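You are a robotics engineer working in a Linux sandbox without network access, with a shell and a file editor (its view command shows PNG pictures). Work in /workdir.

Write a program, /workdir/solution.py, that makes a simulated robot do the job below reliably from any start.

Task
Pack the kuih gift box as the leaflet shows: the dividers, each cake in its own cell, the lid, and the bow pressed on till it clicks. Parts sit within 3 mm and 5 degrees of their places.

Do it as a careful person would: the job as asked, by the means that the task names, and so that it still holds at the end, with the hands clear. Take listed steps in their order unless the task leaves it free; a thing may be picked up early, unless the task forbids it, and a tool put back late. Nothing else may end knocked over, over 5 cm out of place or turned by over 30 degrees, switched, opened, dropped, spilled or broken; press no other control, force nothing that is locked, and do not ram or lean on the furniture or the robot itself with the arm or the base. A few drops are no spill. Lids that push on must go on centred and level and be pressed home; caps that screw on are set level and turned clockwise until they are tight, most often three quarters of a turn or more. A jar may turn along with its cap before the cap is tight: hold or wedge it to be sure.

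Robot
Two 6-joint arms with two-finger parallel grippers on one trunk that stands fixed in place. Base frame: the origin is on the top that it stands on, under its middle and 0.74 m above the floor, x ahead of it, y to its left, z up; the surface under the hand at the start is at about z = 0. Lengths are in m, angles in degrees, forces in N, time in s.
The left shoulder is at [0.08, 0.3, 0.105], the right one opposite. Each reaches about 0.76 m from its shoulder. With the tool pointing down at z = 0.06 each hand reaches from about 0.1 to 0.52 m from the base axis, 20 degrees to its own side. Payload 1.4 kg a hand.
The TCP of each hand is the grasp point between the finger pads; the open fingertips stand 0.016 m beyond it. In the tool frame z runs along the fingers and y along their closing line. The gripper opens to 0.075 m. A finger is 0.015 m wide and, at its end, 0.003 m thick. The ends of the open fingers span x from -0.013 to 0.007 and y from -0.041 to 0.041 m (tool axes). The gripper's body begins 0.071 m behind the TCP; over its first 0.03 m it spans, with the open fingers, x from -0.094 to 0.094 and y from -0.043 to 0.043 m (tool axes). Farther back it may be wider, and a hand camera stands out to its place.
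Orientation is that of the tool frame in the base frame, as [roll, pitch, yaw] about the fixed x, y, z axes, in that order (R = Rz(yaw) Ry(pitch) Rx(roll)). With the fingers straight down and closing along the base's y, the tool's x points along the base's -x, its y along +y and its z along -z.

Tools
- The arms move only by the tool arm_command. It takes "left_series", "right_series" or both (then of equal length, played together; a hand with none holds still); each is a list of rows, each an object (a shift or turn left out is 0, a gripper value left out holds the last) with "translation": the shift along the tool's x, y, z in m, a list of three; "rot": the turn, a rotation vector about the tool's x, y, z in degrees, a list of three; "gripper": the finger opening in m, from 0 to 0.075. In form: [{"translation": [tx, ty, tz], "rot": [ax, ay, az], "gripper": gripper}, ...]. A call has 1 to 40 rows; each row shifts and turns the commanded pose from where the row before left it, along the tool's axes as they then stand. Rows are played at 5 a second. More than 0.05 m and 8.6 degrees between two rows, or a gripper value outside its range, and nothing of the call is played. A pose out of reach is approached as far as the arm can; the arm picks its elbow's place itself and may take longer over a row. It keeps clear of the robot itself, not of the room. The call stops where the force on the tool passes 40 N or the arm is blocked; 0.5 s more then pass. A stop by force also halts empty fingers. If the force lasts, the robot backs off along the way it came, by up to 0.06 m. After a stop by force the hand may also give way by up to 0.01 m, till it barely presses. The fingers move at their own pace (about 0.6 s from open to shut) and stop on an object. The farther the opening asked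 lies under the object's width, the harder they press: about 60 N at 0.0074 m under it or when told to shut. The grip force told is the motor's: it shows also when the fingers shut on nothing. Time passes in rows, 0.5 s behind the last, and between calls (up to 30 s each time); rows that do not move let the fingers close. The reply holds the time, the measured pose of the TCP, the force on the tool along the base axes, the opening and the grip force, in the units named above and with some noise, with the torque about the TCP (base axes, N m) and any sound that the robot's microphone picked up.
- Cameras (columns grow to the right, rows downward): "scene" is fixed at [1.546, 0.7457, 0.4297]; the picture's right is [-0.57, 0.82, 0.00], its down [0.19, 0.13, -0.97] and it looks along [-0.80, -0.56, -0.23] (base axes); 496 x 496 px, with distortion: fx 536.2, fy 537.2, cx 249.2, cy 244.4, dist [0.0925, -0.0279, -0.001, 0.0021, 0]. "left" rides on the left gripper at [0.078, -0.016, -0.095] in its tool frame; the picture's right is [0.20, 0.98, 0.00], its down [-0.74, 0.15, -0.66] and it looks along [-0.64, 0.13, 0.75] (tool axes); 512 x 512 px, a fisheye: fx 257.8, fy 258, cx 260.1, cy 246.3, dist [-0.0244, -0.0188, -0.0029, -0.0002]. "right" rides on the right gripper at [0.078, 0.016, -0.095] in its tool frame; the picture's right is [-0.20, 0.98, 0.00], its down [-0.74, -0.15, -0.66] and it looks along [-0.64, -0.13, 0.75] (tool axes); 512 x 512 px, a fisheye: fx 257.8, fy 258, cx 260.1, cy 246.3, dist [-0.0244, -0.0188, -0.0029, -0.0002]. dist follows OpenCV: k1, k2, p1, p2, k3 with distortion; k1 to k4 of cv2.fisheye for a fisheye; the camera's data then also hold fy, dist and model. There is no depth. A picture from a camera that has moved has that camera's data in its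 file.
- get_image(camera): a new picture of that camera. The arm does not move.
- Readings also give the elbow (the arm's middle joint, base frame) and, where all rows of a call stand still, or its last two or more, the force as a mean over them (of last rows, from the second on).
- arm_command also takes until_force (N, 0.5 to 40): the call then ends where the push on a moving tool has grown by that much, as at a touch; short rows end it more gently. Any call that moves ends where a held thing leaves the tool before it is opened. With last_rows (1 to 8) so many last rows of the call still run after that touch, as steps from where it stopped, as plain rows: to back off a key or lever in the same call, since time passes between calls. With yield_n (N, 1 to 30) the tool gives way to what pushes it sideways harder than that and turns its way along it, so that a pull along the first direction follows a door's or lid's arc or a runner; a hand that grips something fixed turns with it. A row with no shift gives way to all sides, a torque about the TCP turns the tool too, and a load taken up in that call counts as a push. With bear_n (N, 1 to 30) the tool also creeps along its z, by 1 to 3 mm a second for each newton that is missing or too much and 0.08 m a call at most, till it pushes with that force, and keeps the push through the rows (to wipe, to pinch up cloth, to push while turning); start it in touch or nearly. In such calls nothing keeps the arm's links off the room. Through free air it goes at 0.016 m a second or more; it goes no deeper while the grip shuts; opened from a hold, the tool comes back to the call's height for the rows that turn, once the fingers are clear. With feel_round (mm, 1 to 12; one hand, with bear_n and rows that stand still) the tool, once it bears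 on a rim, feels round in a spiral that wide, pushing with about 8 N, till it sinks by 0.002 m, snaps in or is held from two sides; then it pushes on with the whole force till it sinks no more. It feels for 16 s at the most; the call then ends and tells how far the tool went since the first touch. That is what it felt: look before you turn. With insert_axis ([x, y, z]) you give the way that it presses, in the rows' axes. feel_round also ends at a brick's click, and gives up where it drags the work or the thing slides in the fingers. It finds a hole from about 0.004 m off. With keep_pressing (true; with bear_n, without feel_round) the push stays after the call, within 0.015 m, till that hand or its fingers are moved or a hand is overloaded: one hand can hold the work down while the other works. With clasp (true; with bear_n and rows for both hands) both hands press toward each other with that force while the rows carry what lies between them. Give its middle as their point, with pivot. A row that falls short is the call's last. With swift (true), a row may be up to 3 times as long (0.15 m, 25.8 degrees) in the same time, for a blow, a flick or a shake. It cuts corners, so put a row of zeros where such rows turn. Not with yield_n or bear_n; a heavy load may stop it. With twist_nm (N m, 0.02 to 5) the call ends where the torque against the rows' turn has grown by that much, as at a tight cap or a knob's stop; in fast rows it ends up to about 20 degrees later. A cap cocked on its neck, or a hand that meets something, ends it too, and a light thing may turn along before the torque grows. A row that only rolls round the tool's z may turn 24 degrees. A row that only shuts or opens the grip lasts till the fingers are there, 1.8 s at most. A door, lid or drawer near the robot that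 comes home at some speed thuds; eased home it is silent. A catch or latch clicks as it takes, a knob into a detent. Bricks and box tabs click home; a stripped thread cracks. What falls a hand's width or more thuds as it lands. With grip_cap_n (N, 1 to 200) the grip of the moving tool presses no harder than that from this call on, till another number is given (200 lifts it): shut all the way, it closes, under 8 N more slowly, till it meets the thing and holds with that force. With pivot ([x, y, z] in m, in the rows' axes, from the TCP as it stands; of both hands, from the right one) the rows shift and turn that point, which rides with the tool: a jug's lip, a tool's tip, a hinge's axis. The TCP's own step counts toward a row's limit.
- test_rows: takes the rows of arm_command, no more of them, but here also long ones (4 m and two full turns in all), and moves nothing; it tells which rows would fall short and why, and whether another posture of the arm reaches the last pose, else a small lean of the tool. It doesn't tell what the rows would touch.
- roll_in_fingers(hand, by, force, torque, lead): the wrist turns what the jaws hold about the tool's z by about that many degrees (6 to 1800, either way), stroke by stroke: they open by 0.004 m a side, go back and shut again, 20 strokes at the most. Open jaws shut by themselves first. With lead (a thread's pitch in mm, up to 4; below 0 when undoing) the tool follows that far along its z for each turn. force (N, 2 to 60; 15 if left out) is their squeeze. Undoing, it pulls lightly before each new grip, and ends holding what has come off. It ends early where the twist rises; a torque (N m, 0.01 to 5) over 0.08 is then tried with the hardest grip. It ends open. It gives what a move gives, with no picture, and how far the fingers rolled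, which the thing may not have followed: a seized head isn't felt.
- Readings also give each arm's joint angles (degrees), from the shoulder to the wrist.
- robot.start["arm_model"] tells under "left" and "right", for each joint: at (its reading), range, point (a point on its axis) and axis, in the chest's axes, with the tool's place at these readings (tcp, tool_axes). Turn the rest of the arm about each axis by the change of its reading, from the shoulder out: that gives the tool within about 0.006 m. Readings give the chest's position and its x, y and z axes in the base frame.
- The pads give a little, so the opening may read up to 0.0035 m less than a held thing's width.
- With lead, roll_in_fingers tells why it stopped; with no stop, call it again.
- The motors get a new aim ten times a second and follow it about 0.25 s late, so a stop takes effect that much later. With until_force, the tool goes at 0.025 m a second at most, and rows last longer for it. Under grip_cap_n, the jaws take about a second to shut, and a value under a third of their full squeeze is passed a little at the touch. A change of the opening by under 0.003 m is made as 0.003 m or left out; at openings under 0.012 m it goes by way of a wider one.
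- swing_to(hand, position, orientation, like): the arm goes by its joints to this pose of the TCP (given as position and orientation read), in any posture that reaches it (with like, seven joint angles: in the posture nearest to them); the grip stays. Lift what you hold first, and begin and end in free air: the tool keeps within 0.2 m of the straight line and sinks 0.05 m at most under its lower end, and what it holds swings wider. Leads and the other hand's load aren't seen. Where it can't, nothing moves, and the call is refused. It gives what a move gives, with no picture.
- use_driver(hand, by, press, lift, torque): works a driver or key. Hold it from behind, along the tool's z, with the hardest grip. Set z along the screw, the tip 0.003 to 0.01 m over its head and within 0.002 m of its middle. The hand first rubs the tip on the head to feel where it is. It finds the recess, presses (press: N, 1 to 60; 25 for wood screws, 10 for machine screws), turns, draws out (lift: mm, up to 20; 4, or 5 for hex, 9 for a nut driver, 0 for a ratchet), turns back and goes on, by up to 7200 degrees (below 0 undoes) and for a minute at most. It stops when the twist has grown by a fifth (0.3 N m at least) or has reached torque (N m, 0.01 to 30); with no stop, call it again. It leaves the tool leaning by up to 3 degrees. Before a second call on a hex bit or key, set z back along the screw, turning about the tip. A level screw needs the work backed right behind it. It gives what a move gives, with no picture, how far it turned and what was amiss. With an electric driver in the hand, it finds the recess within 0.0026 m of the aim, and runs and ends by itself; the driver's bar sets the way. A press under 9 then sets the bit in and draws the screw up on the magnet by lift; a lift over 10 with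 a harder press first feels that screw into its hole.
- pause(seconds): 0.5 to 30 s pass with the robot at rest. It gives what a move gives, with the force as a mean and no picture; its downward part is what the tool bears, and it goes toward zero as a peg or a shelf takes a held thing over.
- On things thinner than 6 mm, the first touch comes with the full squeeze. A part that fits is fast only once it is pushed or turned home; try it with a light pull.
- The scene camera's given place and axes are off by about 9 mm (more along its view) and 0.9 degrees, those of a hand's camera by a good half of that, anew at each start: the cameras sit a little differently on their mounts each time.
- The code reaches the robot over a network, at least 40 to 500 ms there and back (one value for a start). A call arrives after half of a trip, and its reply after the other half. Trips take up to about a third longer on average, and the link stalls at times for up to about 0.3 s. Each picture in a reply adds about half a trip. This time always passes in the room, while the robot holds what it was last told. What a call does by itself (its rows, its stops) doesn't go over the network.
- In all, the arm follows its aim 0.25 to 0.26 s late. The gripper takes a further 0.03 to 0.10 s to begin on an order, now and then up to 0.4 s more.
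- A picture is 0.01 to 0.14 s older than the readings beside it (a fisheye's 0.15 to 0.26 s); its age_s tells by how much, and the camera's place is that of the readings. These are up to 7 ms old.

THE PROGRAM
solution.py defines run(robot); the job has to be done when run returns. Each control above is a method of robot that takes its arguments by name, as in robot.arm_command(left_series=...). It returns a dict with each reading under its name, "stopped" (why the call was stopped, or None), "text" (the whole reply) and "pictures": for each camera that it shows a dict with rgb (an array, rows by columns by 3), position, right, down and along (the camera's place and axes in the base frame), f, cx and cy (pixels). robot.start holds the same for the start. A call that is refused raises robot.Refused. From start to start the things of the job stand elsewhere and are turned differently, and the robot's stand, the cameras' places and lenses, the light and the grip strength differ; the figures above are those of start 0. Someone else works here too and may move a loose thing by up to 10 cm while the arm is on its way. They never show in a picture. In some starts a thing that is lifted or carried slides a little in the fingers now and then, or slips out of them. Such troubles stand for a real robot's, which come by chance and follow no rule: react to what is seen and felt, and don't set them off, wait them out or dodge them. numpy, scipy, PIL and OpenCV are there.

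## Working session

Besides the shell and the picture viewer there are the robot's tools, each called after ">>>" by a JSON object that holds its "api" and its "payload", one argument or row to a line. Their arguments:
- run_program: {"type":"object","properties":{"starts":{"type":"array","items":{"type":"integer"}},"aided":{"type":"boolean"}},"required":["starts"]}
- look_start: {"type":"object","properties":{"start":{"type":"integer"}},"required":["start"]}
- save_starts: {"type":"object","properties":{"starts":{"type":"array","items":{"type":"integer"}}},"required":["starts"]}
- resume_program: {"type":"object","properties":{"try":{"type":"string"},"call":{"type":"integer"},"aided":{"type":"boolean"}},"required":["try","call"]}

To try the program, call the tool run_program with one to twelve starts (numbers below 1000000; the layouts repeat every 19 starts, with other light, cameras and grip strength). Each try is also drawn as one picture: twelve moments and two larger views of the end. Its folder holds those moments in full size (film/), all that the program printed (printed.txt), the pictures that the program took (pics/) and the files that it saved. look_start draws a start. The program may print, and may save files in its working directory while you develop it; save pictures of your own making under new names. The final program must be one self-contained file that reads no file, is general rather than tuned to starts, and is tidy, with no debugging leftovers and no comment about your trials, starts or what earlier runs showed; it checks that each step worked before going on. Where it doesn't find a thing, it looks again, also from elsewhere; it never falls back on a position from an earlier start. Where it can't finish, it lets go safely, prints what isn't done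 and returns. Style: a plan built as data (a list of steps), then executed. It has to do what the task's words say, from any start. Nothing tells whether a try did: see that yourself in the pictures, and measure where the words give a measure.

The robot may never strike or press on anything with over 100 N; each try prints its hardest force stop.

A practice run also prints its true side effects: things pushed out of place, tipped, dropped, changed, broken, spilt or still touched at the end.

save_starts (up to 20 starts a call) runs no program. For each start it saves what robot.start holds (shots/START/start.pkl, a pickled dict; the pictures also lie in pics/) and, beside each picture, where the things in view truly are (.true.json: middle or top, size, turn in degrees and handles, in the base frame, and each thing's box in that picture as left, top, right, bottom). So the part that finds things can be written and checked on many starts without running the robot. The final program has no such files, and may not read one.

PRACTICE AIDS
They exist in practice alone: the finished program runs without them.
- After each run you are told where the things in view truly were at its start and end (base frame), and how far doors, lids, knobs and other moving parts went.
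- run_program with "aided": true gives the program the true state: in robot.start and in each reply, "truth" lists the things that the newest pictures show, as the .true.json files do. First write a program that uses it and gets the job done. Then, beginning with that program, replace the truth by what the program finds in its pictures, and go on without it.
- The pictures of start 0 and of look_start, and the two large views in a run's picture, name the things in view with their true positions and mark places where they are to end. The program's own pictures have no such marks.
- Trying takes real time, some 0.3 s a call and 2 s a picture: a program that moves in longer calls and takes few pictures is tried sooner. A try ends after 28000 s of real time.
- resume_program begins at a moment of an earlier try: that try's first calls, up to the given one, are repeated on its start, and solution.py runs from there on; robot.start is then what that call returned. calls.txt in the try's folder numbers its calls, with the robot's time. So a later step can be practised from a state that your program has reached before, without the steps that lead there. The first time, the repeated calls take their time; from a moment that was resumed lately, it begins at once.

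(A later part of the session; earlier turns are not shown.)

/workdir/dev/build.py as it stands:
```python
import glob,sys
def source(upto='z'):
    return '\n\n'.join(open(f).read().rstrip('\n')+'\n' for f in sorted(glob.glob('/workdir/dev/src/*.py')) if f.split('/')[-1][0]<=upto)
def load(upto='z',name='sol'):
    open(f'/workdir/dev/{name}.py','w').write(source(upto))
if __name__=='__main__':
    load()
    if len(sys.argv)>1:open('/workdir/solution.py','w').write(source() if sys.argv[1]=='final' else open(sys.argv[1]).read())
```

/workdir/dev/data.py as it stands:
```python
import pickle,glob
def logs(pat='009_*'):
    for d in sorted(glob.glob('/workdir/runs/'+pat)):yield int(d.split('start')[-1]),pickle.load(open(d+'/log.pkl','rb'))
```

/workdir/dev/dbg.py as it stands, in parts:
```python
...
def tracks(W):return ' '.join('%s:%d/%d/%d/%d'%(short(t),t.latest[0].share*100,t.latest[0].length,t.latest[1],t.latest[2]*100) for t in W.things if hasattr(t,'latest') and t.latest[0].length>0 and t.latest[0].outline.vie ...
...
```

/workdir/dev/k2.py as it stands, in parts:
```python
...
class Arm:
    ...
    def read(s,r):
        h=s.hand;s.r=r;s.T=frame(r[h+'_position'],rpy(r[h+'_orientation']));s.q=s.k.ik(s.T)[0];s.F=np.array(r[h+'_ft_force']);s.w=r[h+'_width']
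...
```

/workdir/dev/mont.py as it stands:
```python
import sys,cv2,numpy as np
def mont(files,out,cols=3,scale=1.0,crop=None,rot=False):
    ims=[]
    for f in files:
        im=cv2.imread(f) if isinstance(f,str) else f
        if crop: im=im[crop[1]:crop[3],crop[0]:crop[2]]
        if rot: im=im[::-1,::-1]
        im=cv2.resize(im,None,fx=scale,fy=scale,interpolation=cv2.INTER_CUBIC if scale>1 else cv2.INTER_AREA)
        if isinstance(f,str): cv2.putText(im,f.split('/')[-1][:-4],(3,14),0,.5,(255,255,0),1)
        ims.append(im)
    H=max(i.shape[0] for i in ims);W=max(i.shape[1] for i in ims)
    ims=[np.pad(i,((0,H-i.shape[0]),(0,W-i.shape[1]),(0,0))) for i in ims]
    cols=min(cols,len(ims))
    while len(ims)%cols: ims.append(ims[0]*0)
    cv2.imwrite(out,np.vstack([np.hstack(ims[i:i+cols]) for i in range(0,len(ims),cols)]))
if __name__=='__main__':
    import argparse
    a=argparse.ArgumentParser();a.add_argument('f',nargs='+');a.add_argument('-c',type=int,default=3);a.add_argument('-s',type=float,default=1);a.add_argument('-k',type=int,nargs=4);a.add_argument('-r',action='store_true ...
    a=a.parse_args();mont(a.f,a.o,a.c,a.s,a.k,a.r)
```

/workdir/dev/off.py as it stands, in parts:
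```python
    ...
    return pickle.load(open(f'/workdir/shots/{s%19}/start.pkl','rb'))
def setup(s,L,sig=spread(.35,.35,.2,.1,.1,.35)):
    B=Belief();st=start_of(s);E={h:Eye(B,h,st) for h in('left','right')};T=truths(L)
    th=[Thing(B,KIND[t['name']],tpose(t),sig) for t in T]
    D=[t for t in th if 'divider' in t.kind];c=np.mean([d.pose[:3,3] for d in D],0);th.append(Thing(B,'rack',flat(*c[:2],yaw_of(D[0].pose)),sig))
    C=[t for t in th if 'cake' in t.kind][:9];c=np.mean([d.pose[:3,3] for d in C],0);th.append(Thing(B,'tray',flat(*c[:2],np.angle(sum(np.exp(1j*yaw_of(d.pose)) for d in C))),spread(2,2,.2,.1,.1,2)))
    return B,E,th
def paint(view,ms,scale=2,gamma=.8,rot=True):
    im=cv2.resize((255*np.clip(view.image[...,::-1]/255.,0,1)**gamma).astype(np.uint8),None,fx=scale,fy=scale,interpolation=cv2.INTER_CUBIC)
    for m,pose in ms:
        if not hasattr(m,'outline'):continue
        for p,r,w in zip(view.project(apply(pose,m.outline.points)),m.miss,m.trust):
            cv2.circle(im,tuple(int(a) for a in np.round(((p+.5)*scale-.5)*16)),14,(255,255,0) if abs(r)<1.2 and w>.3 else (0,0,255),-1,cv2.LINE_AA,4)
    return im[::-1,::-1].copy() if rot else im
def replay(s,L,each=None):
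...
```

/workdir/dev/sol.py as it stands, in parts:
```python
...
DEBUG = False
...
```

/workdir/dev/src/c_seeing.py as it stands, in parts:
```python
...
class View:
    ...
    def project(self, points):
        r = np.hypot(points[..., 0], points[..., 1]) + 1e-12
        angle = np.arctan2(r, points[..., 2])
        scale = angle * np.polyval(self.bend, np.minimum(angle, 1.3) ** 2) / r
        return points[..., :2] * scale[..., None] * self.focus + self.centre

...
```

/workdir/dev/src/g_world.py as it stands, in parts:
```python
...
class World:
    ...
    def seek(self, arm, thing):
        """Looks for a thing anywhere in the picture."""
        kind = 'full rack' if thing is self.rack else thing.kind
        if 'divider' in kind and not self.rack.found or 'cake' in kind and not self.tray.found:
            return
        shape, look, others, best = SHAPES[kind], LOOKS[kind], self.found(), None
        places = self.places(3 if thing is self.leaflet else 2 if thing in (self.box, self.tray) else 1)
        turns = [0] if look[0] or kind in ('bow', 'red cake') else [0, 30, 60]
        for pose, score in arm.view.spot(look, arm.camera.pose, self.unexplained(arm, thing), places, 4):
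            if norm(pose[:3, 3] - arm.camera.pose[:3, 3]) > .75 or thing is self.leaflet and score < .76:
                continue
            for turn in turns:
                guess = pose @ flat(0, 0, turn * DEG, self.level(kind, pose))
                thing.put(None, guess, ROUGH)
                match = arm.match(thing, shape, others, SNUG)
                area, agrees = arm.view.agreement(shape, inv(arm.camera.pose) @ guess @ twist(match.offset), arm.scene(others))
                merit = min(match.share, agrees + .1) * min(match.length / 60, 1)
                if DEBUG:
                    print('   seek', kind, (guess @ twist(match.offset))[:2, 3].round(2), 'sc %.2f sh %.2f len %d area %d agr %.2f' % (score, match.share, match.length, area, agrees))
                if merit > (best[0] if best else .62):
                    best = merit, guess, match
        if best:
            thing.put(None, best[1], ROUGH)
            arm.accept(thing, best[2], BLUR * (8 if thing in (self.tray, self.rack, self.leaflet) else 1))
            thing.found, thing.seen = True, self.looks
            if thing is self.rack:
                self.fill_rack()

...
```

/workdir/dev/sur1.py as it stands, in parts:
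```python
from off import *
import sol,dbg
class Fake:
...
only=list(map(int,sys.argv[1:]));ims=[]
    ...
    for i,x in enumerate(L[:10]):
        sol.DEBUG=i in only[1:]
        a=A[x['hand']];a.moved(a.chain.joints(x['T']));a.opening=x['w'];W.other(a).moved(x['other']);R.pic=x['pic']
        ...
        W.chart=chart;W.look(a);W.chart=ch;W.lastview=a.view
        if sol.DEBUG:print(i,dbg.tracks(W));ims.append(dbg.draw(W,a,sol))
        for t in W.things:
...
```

View /workdir/dev/v.png

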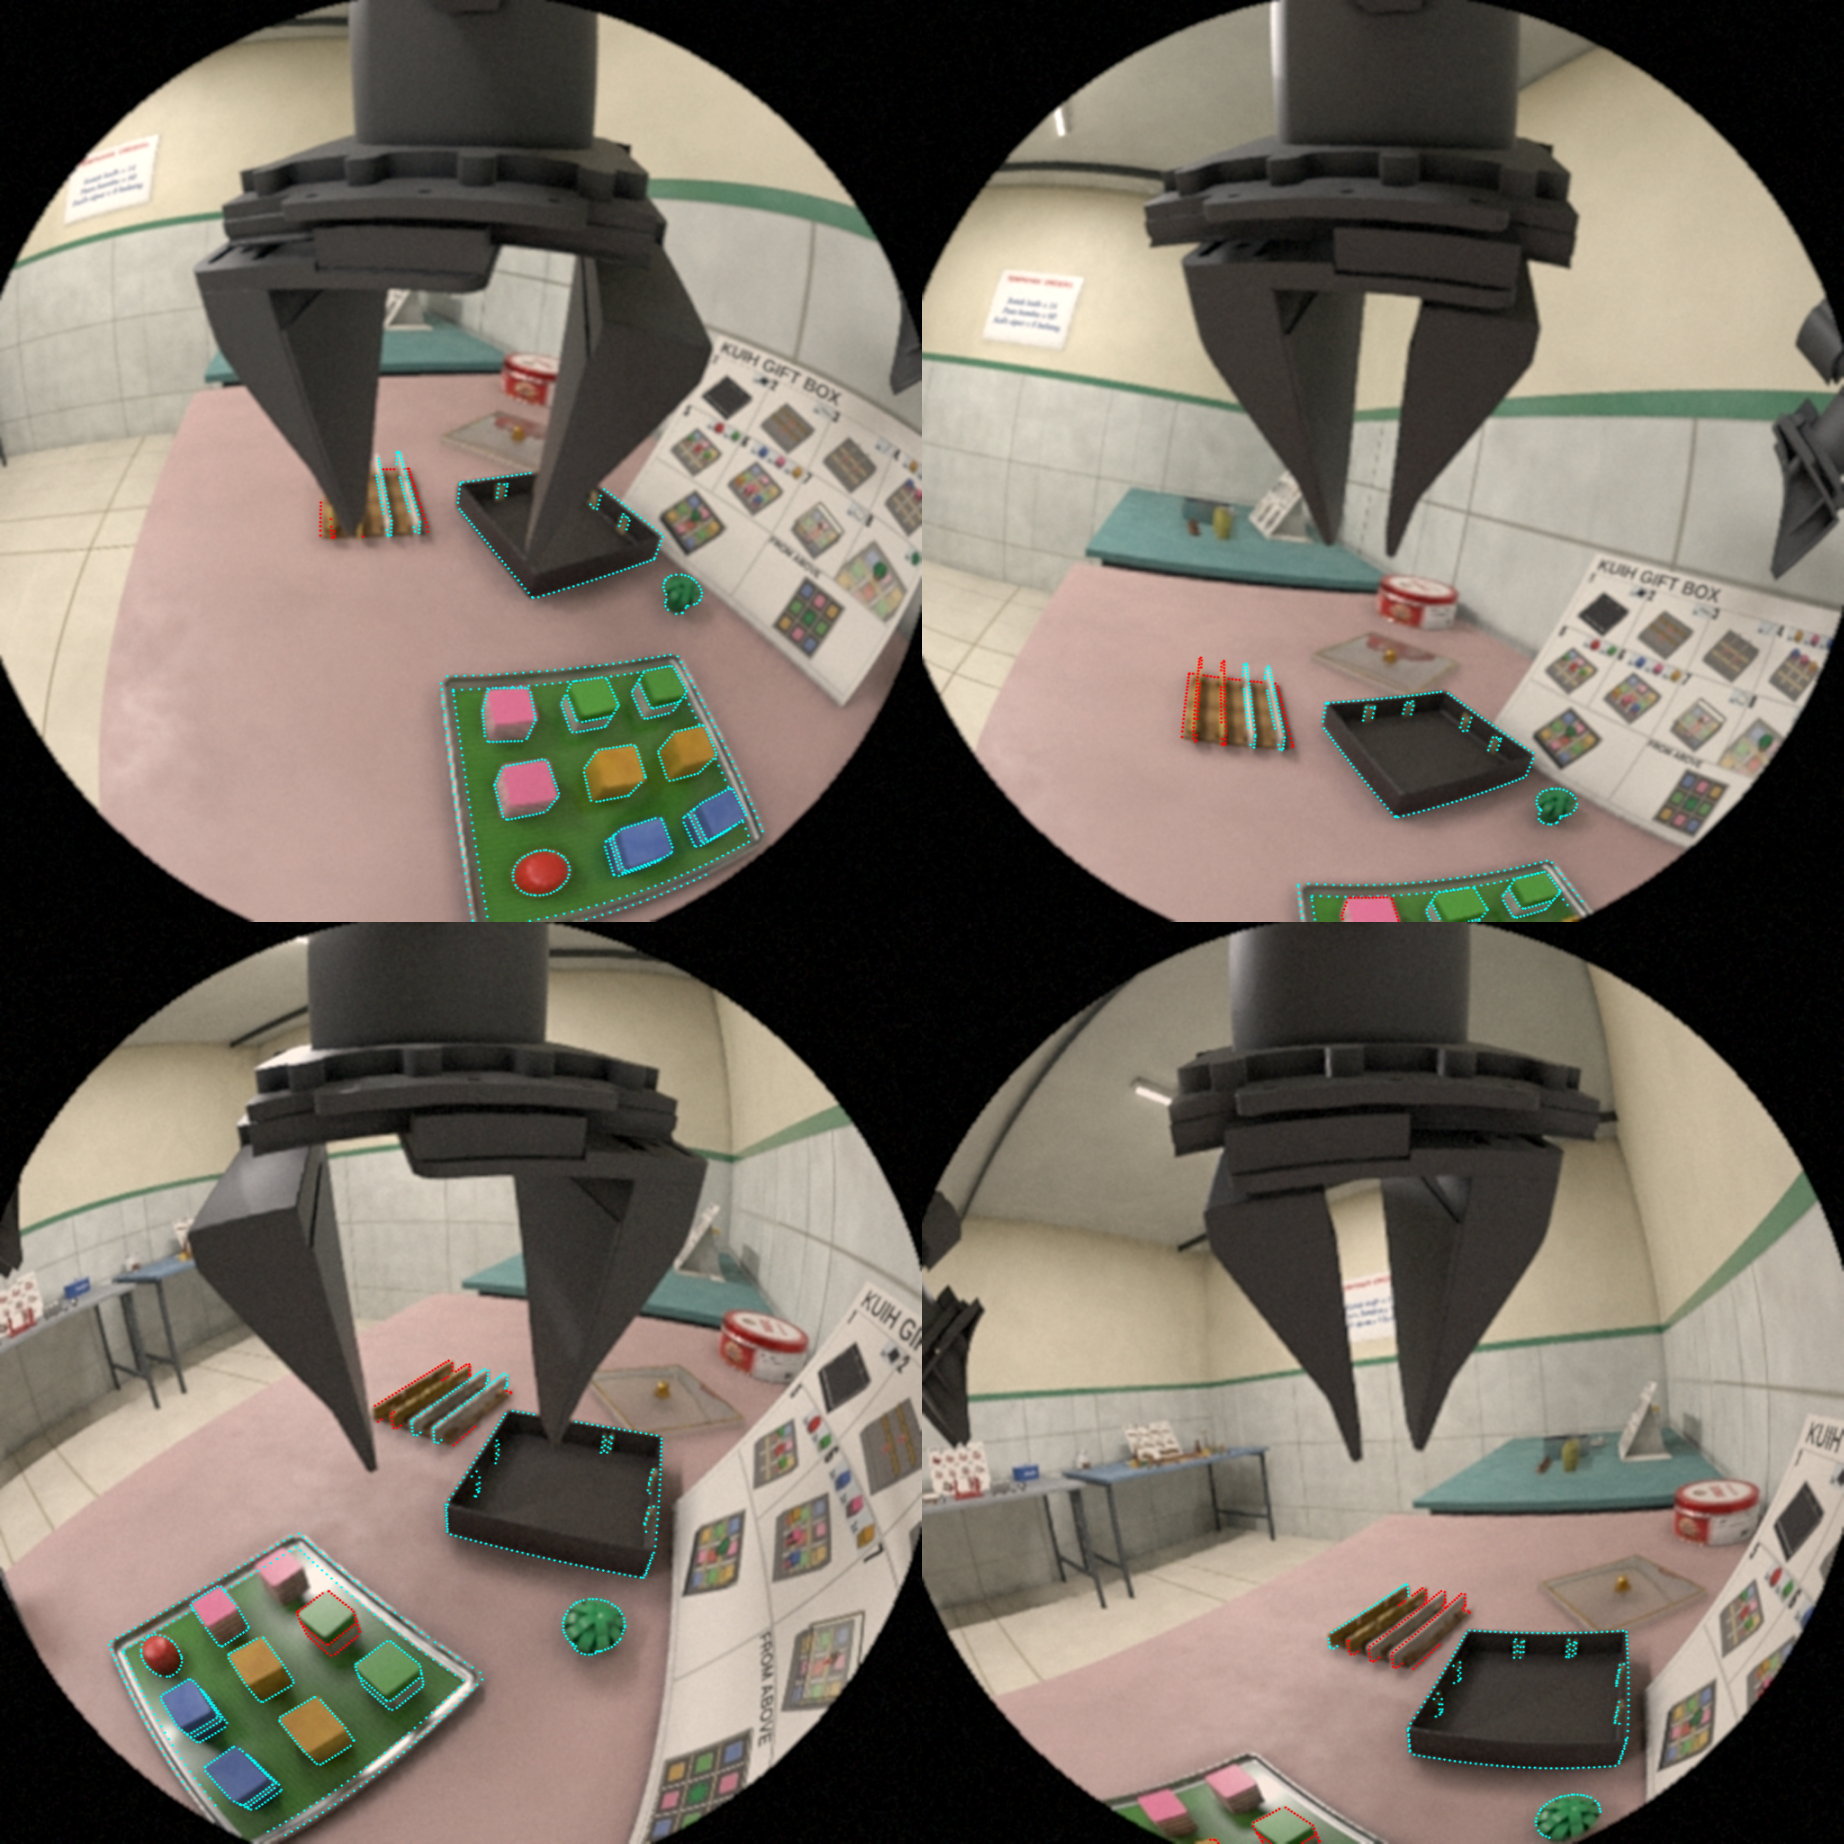

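```bash
cd /workdir/dev && cat > /tmp/p6.py <<'EOF'
p='/workdir/dev/src/g_world.py';s=open(p).read()
s=s.replace("score < .76","score < .68").replace("if DEBUG:","if DEBUG and kind in DEBUG:")
open(p,'w').write(s)
s=open('/workdir/dev/sur1.py').read()
s=s.replace("sol.DEBUG=i in only[1:]","sol.DEBUG=i in only[1:] and os.environ.get('K','x')").replace("import sol,dbg","import sol,dbg,os").replace("print(i,dbg.tracks(W))","print(i,dbg.tracks(W) if 'tracks' in sol.DEBUG else '')")
open('/workdir/dev/sur1.py','w').write(s)
EOF
python3 /tmp/p6.py; python3 build.py && K="leaflet lid" python3 sur1.py 25 1 3 6 8 2>&1 | cut -c1-200 | head -40;  K="full rack,pink cake" python3 sur1.py 21 1 2 5 7 2>&1 | cut -c1-200 | head -40
```

```text
   seek leaflet [ 0.37 -0.26] sc 0.71 sh 0.89 len 612 area 7414 agr 0.98
1 
3 
   seek lid [ 0.82 -0.21] sc 0.52 sh 0.35 len 386 area 197 agr 0.30
6 
   seek lid [ 0.82 -0.21] sc 0.51 sh 0.36 len 438 area 234 agr 0.29
8 
25 8s leaflet@1(0.37 -0.26 94) lid:NONE pc:NONE pc:NONE LOST-pc@7 LOST-pc@7 LOST-tray@8
   seek full rack [ 0.13 -0.13] sc 0.62 sh 0.49 len 342 area 1889 agr 0.56
   seek full rack [ 0.13 -0.13] sc 0.60 sh 0.50 len 343 area 1960 agr 0.53
   seek full rack [ 0.12 -0.17] sc 0.58 sh 0.17 len 256 area 1220 agr 0.49
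   seek full rack [ 0.15 -0.2 ] sc 0.49 sh 0.14 len 286 area 697 agr 0.41
1 
   seek full rack [ 0.13 -0.13] sc 0.73 sh 0.51 len 814 area 3591 agr 0.64
   seek full rack [ 0.1  -0.13] sc 0.65 sh 0.49 len 640 area 2813 agr 0.61
   seek full rack [ 0.13 -0.13] sc 0.65 sh 0.50 len 814 area 3588 agr 0.64
   seek full rack [ 0.07 -0.12] sc 0.56 sh 0.49 len 489 area 2295 agr 0.58
2 
   seek pink cake [ 0.48 -0.37] sc 0.84 sh 0.45 len 86 area 457 agr 0.50
   seek pink cake [ 0.48 -0.37] sc 0.84 sh 0.98 len 86 area 520 agr 0.49
   seek pink cake [ 0.48 -0.37] sc 0.84 sh 0.55 len 86 area 520 agr 0.49
   seek pink cake [ 0.49 -0.44] sc 0.84 sh 0.45 len 80 area 407 agr 0.49
   seek pink cake [ 0.49 -0.43] sc 0.84 sh 0.99 len 82 area 465 agr 0.45
   seek pink cake [ 0.49 -0.43] sc 0.84 sh 0.79 len 82 area 466 agr 0.45
   seek pink cake [ 0.48 -0.37] sc 0.83 sh 0.44 len 84 area 457 agr 0.50
   seek pink cake [ 0.48 -0.37] sc 0.83 sh 0.98 len 86 area 519 agr 0.49
   seek pink cake [ 0.48 -0.37] sc 0.83 sh 0.57 len 86 area 518 agr 0.49
   seek pink cake [ 0.49 -0.44] sc 0.82 sh 0.41 len 80 area 405 agr 0.48
   seek pink cake [ 0.49 -0.43] sc 0.82 sh 0.99 len 80 area 464 agr 0.45
   seek pink cake [ 0.49 -0.43] sc 0.82 sh 0.81 len 82 area 467 agr 0.45
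5 
   seek full rack [ 0.14 -0.16] sc 0.61 sh 0.29 len 413 area 826 agr 0.25
   seek full rack [ 0.14 -0.14] sc 0.58 sh 0.14 len 584 area 1068 agr 0.49
   seek full rack [ 0.16 -0.14] sc 0.52 sh 0.10 len 633 area 1392 agr 0.21
   seek full rack [ 0.13 -0.13] sc 0.51 sh 0.13 len 579 area 1176 agr 0.33
7 
21 7s rack:NONE leaflet@1(0.71 -0.16 -128) yd:NONE wd:NONE bc@5!8/4 yd:NONE wd:NONE pc:NONE bc@5!7/13 gc@5!6/4
```

View /workdir/dev/v.png

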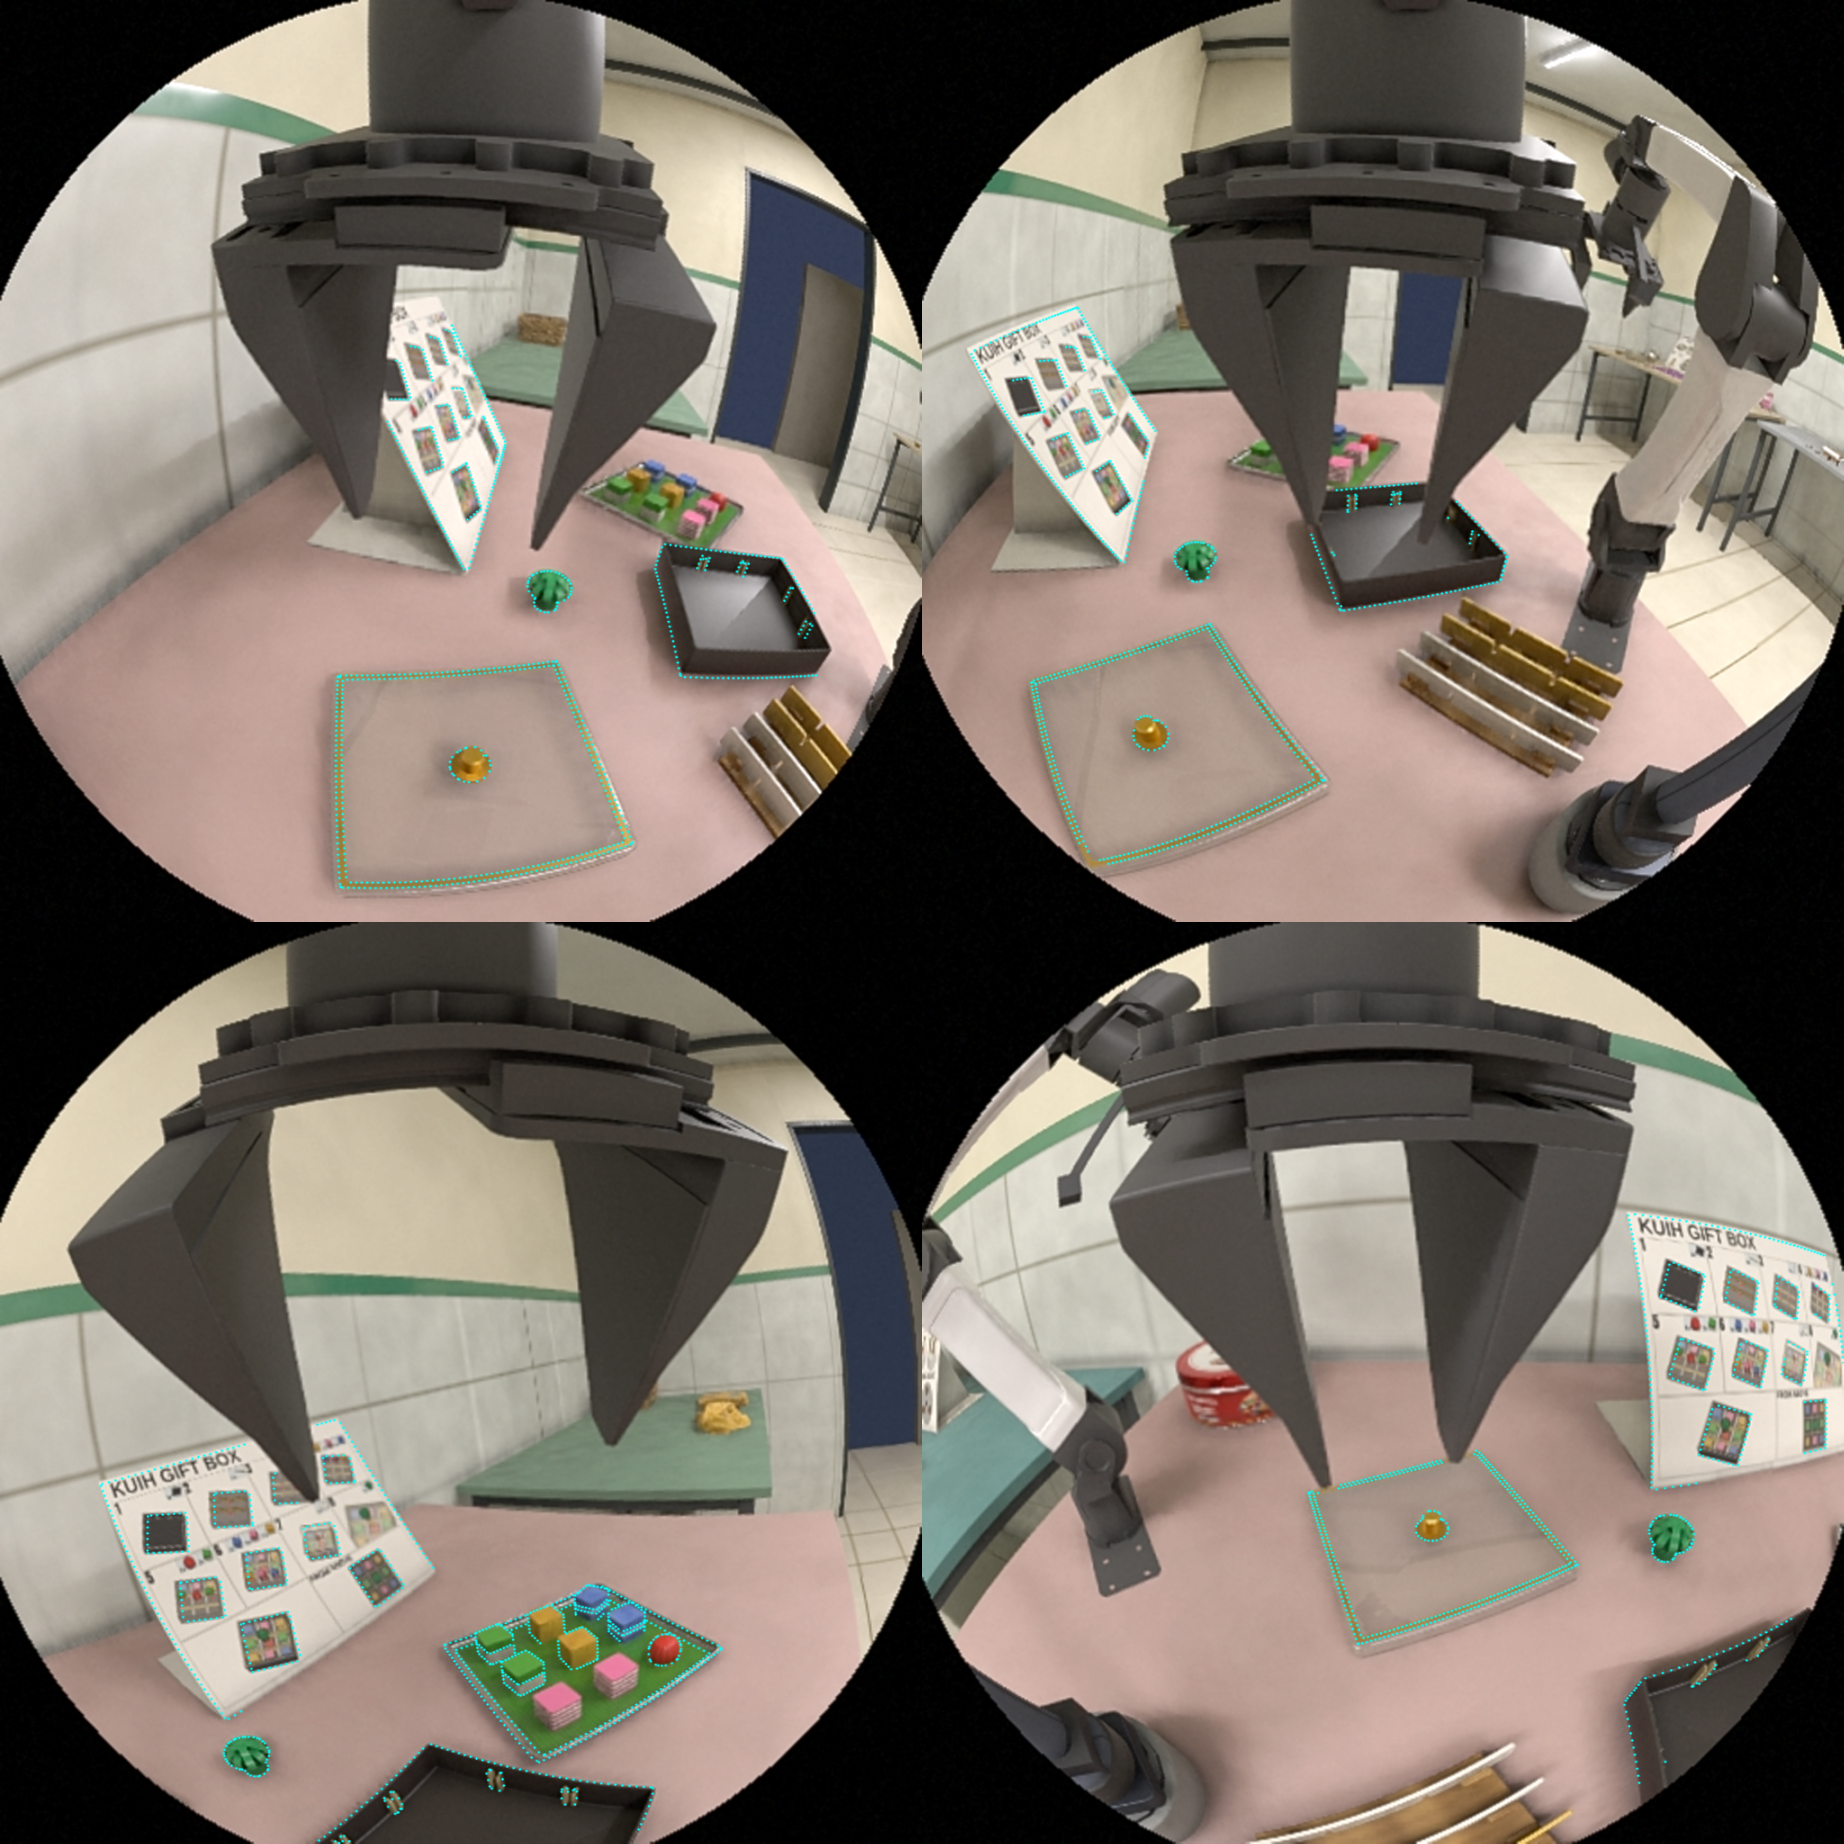

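```bash
cd /workdir/dev && cat > /tmp/t.py <<'EOF'
from off import *
ims=[]
for s,L in logs():
    if s not in(21,25,30):continue
    B,E,th,out=replay(s,L[:14])
    for i in {21:(2,11),25:(10,12),30:(11,13)}[s]:
        o=out[i];ms=[(m,p) for t,m,p in o['ms'] if 'divider' in t.kind or t.kind=='rack'];print(s,i,['%.2f'%m.share for m,p in ms])
        c=np.mean([o['view'].project(p[:3,3]) for m,p in ms],0);im=paint(o['view'],ms,4,rot=False);x,y=np.clip(c*4-380,0,2048-760).astype(int);ims.append(im[y:y+760,x:x+760][::-1,::-1].copy())
mont(ims,'v.png',3,.85)
EOF
PYTHONPATH=. python3 /tmp/t.py
```

```text
Traceback (most recent call last):
  File "/tmp/t.py", line 1, in <module>
    from off import *
  File "/workdir/dev/off.py", line 2, in <module>
    from sol import *
  File "/workdir/dev/sol.py", line 4, in <module>
    import cv2
ModuleNotFoundError: No module named 'cv2'
```

View /workdir/dev/v.png

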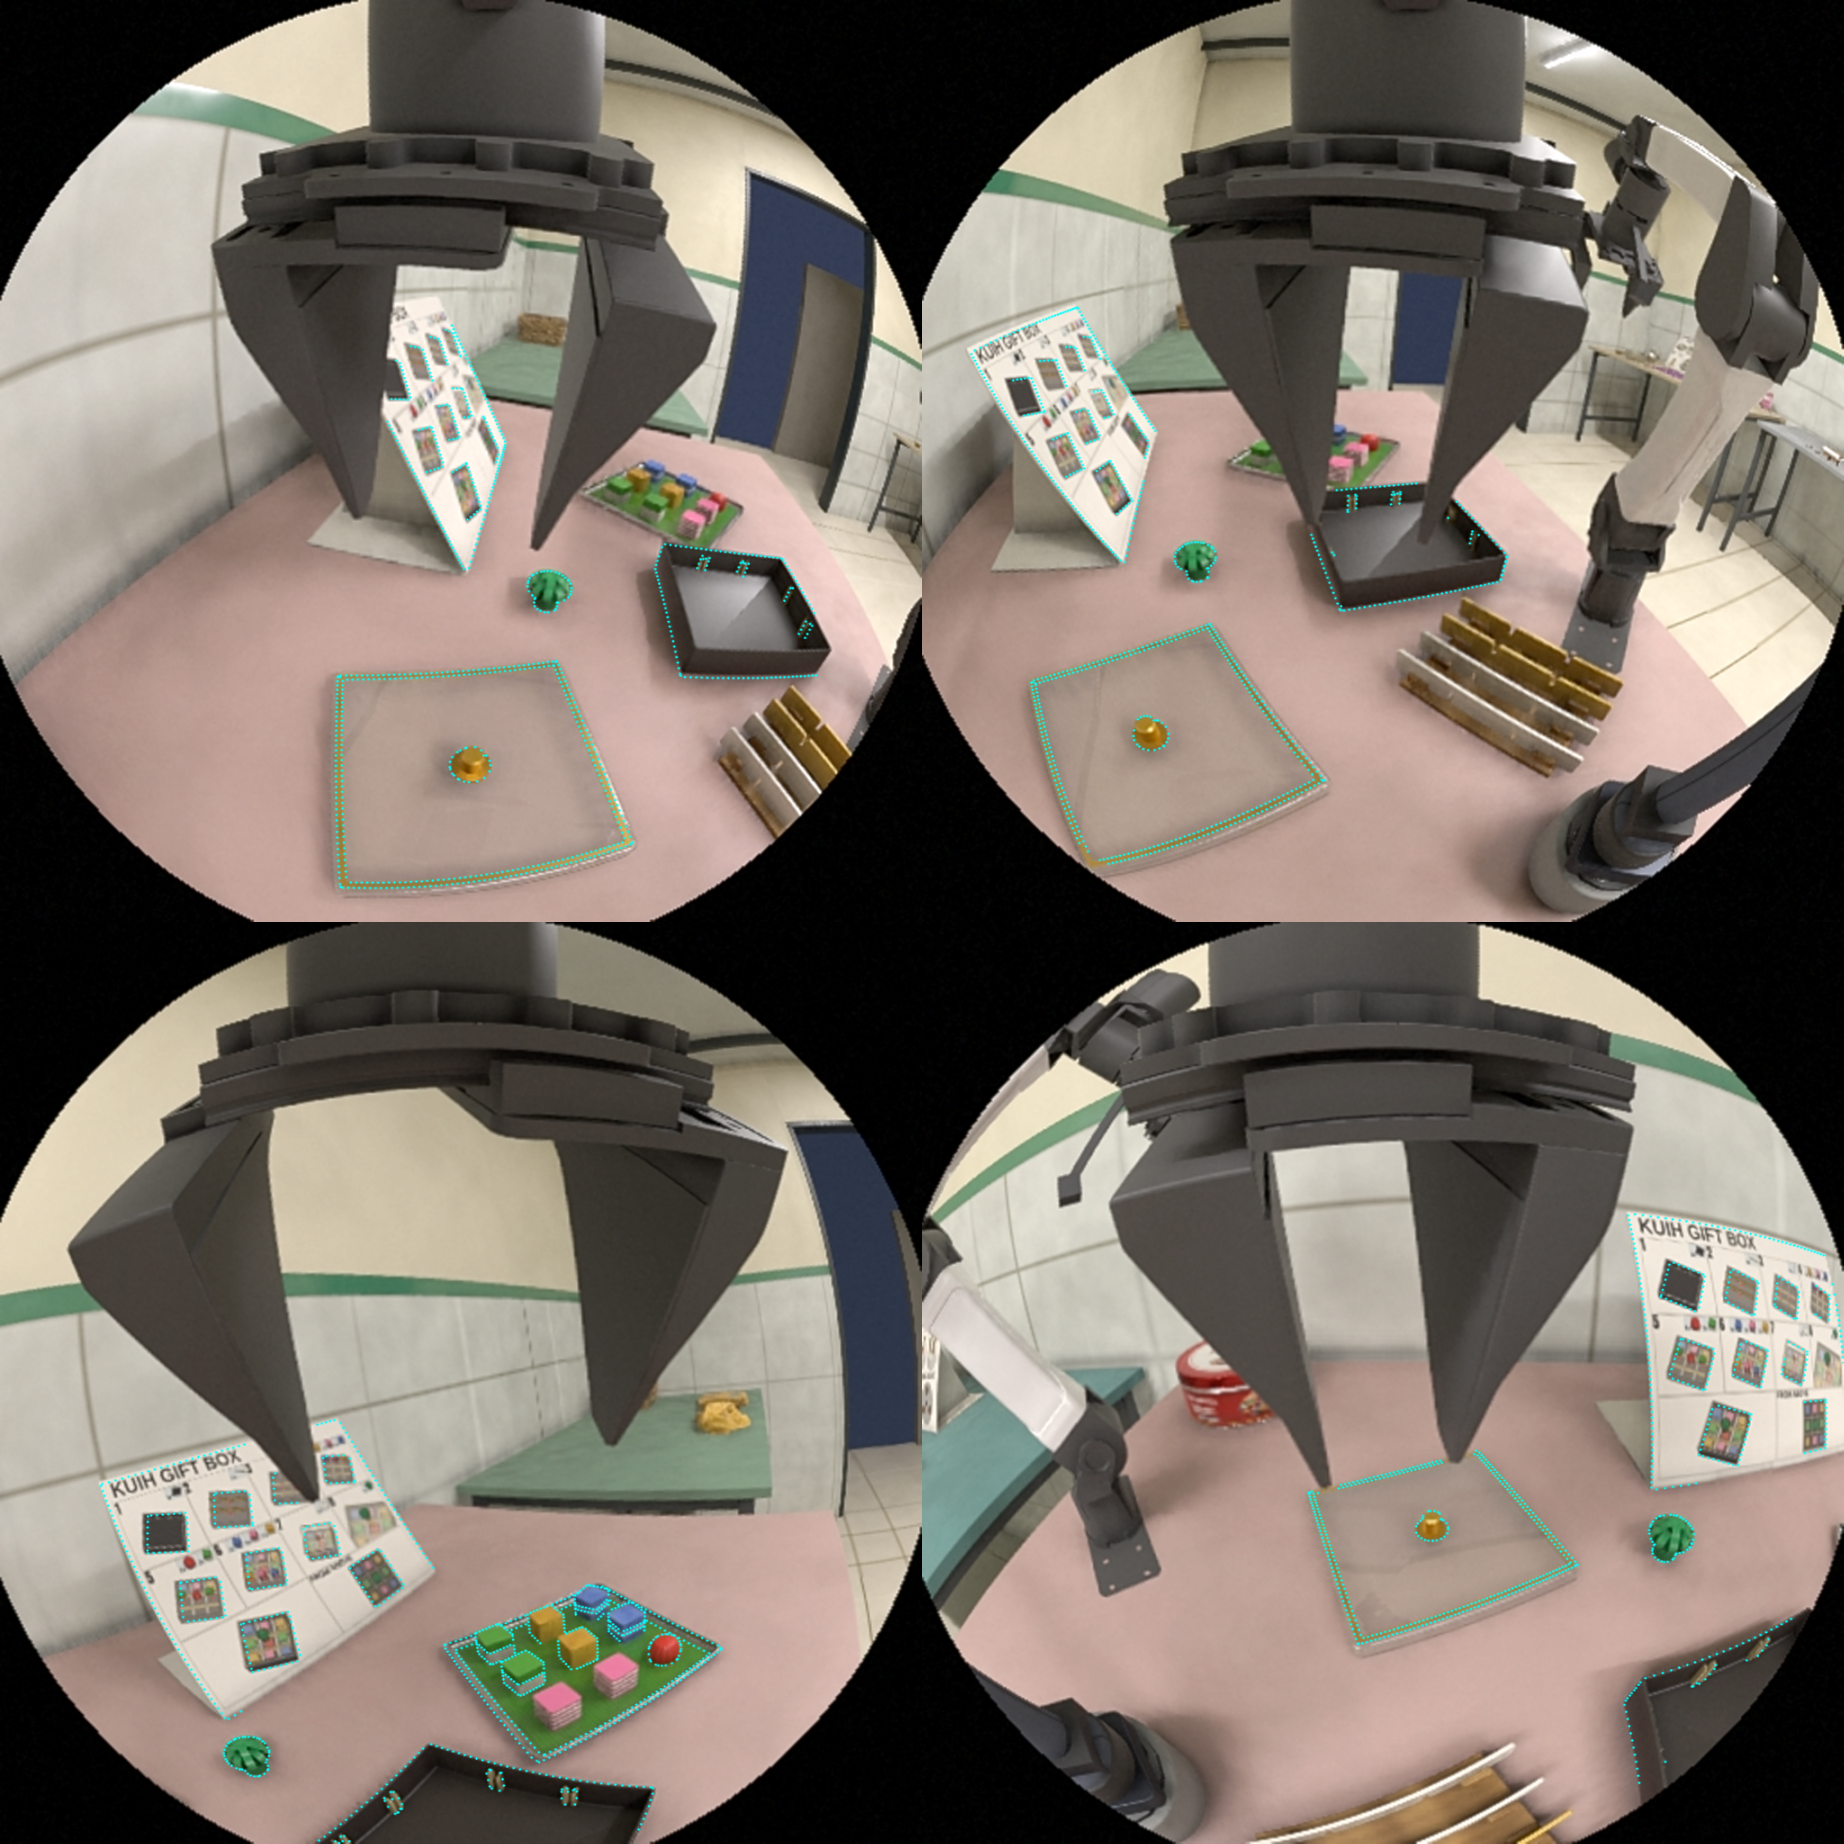

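```bash
cd /workdir/dev && sed -i 's/^def setup(s,L,/def mk(B,k,p,sig):\n    t=Thing(B,k);t.put(None,p,sig);t.found=True;return t\ndef setup(s,L,/; s/Thing(B,KIND/mk(B,KIND/; s/Thing(B,.rack./mk(B,"rack"/; s/Thing(B,.tray./mk(B,"tray"/' off.py && cp /tmp/t.py t.py && python3 t.py
```

```text
21 2 ['0.15', '0.81', '0.71', '0.38', '0.64']
21 11 ['0.67', '0.97', '0.00', '0.89', '0.94']
25 10 ['0.90', '0.85', '0.85', '0.95', '0.93']
25 12 ['0.89', '0.85', '0.86', '0.92', '0.93']
30 11 ['0.86', '0.74', '0.92', '0.91', '0.81']
30 13 ['0.57', '0.90', '0.88', '0.66', '0.74']
```

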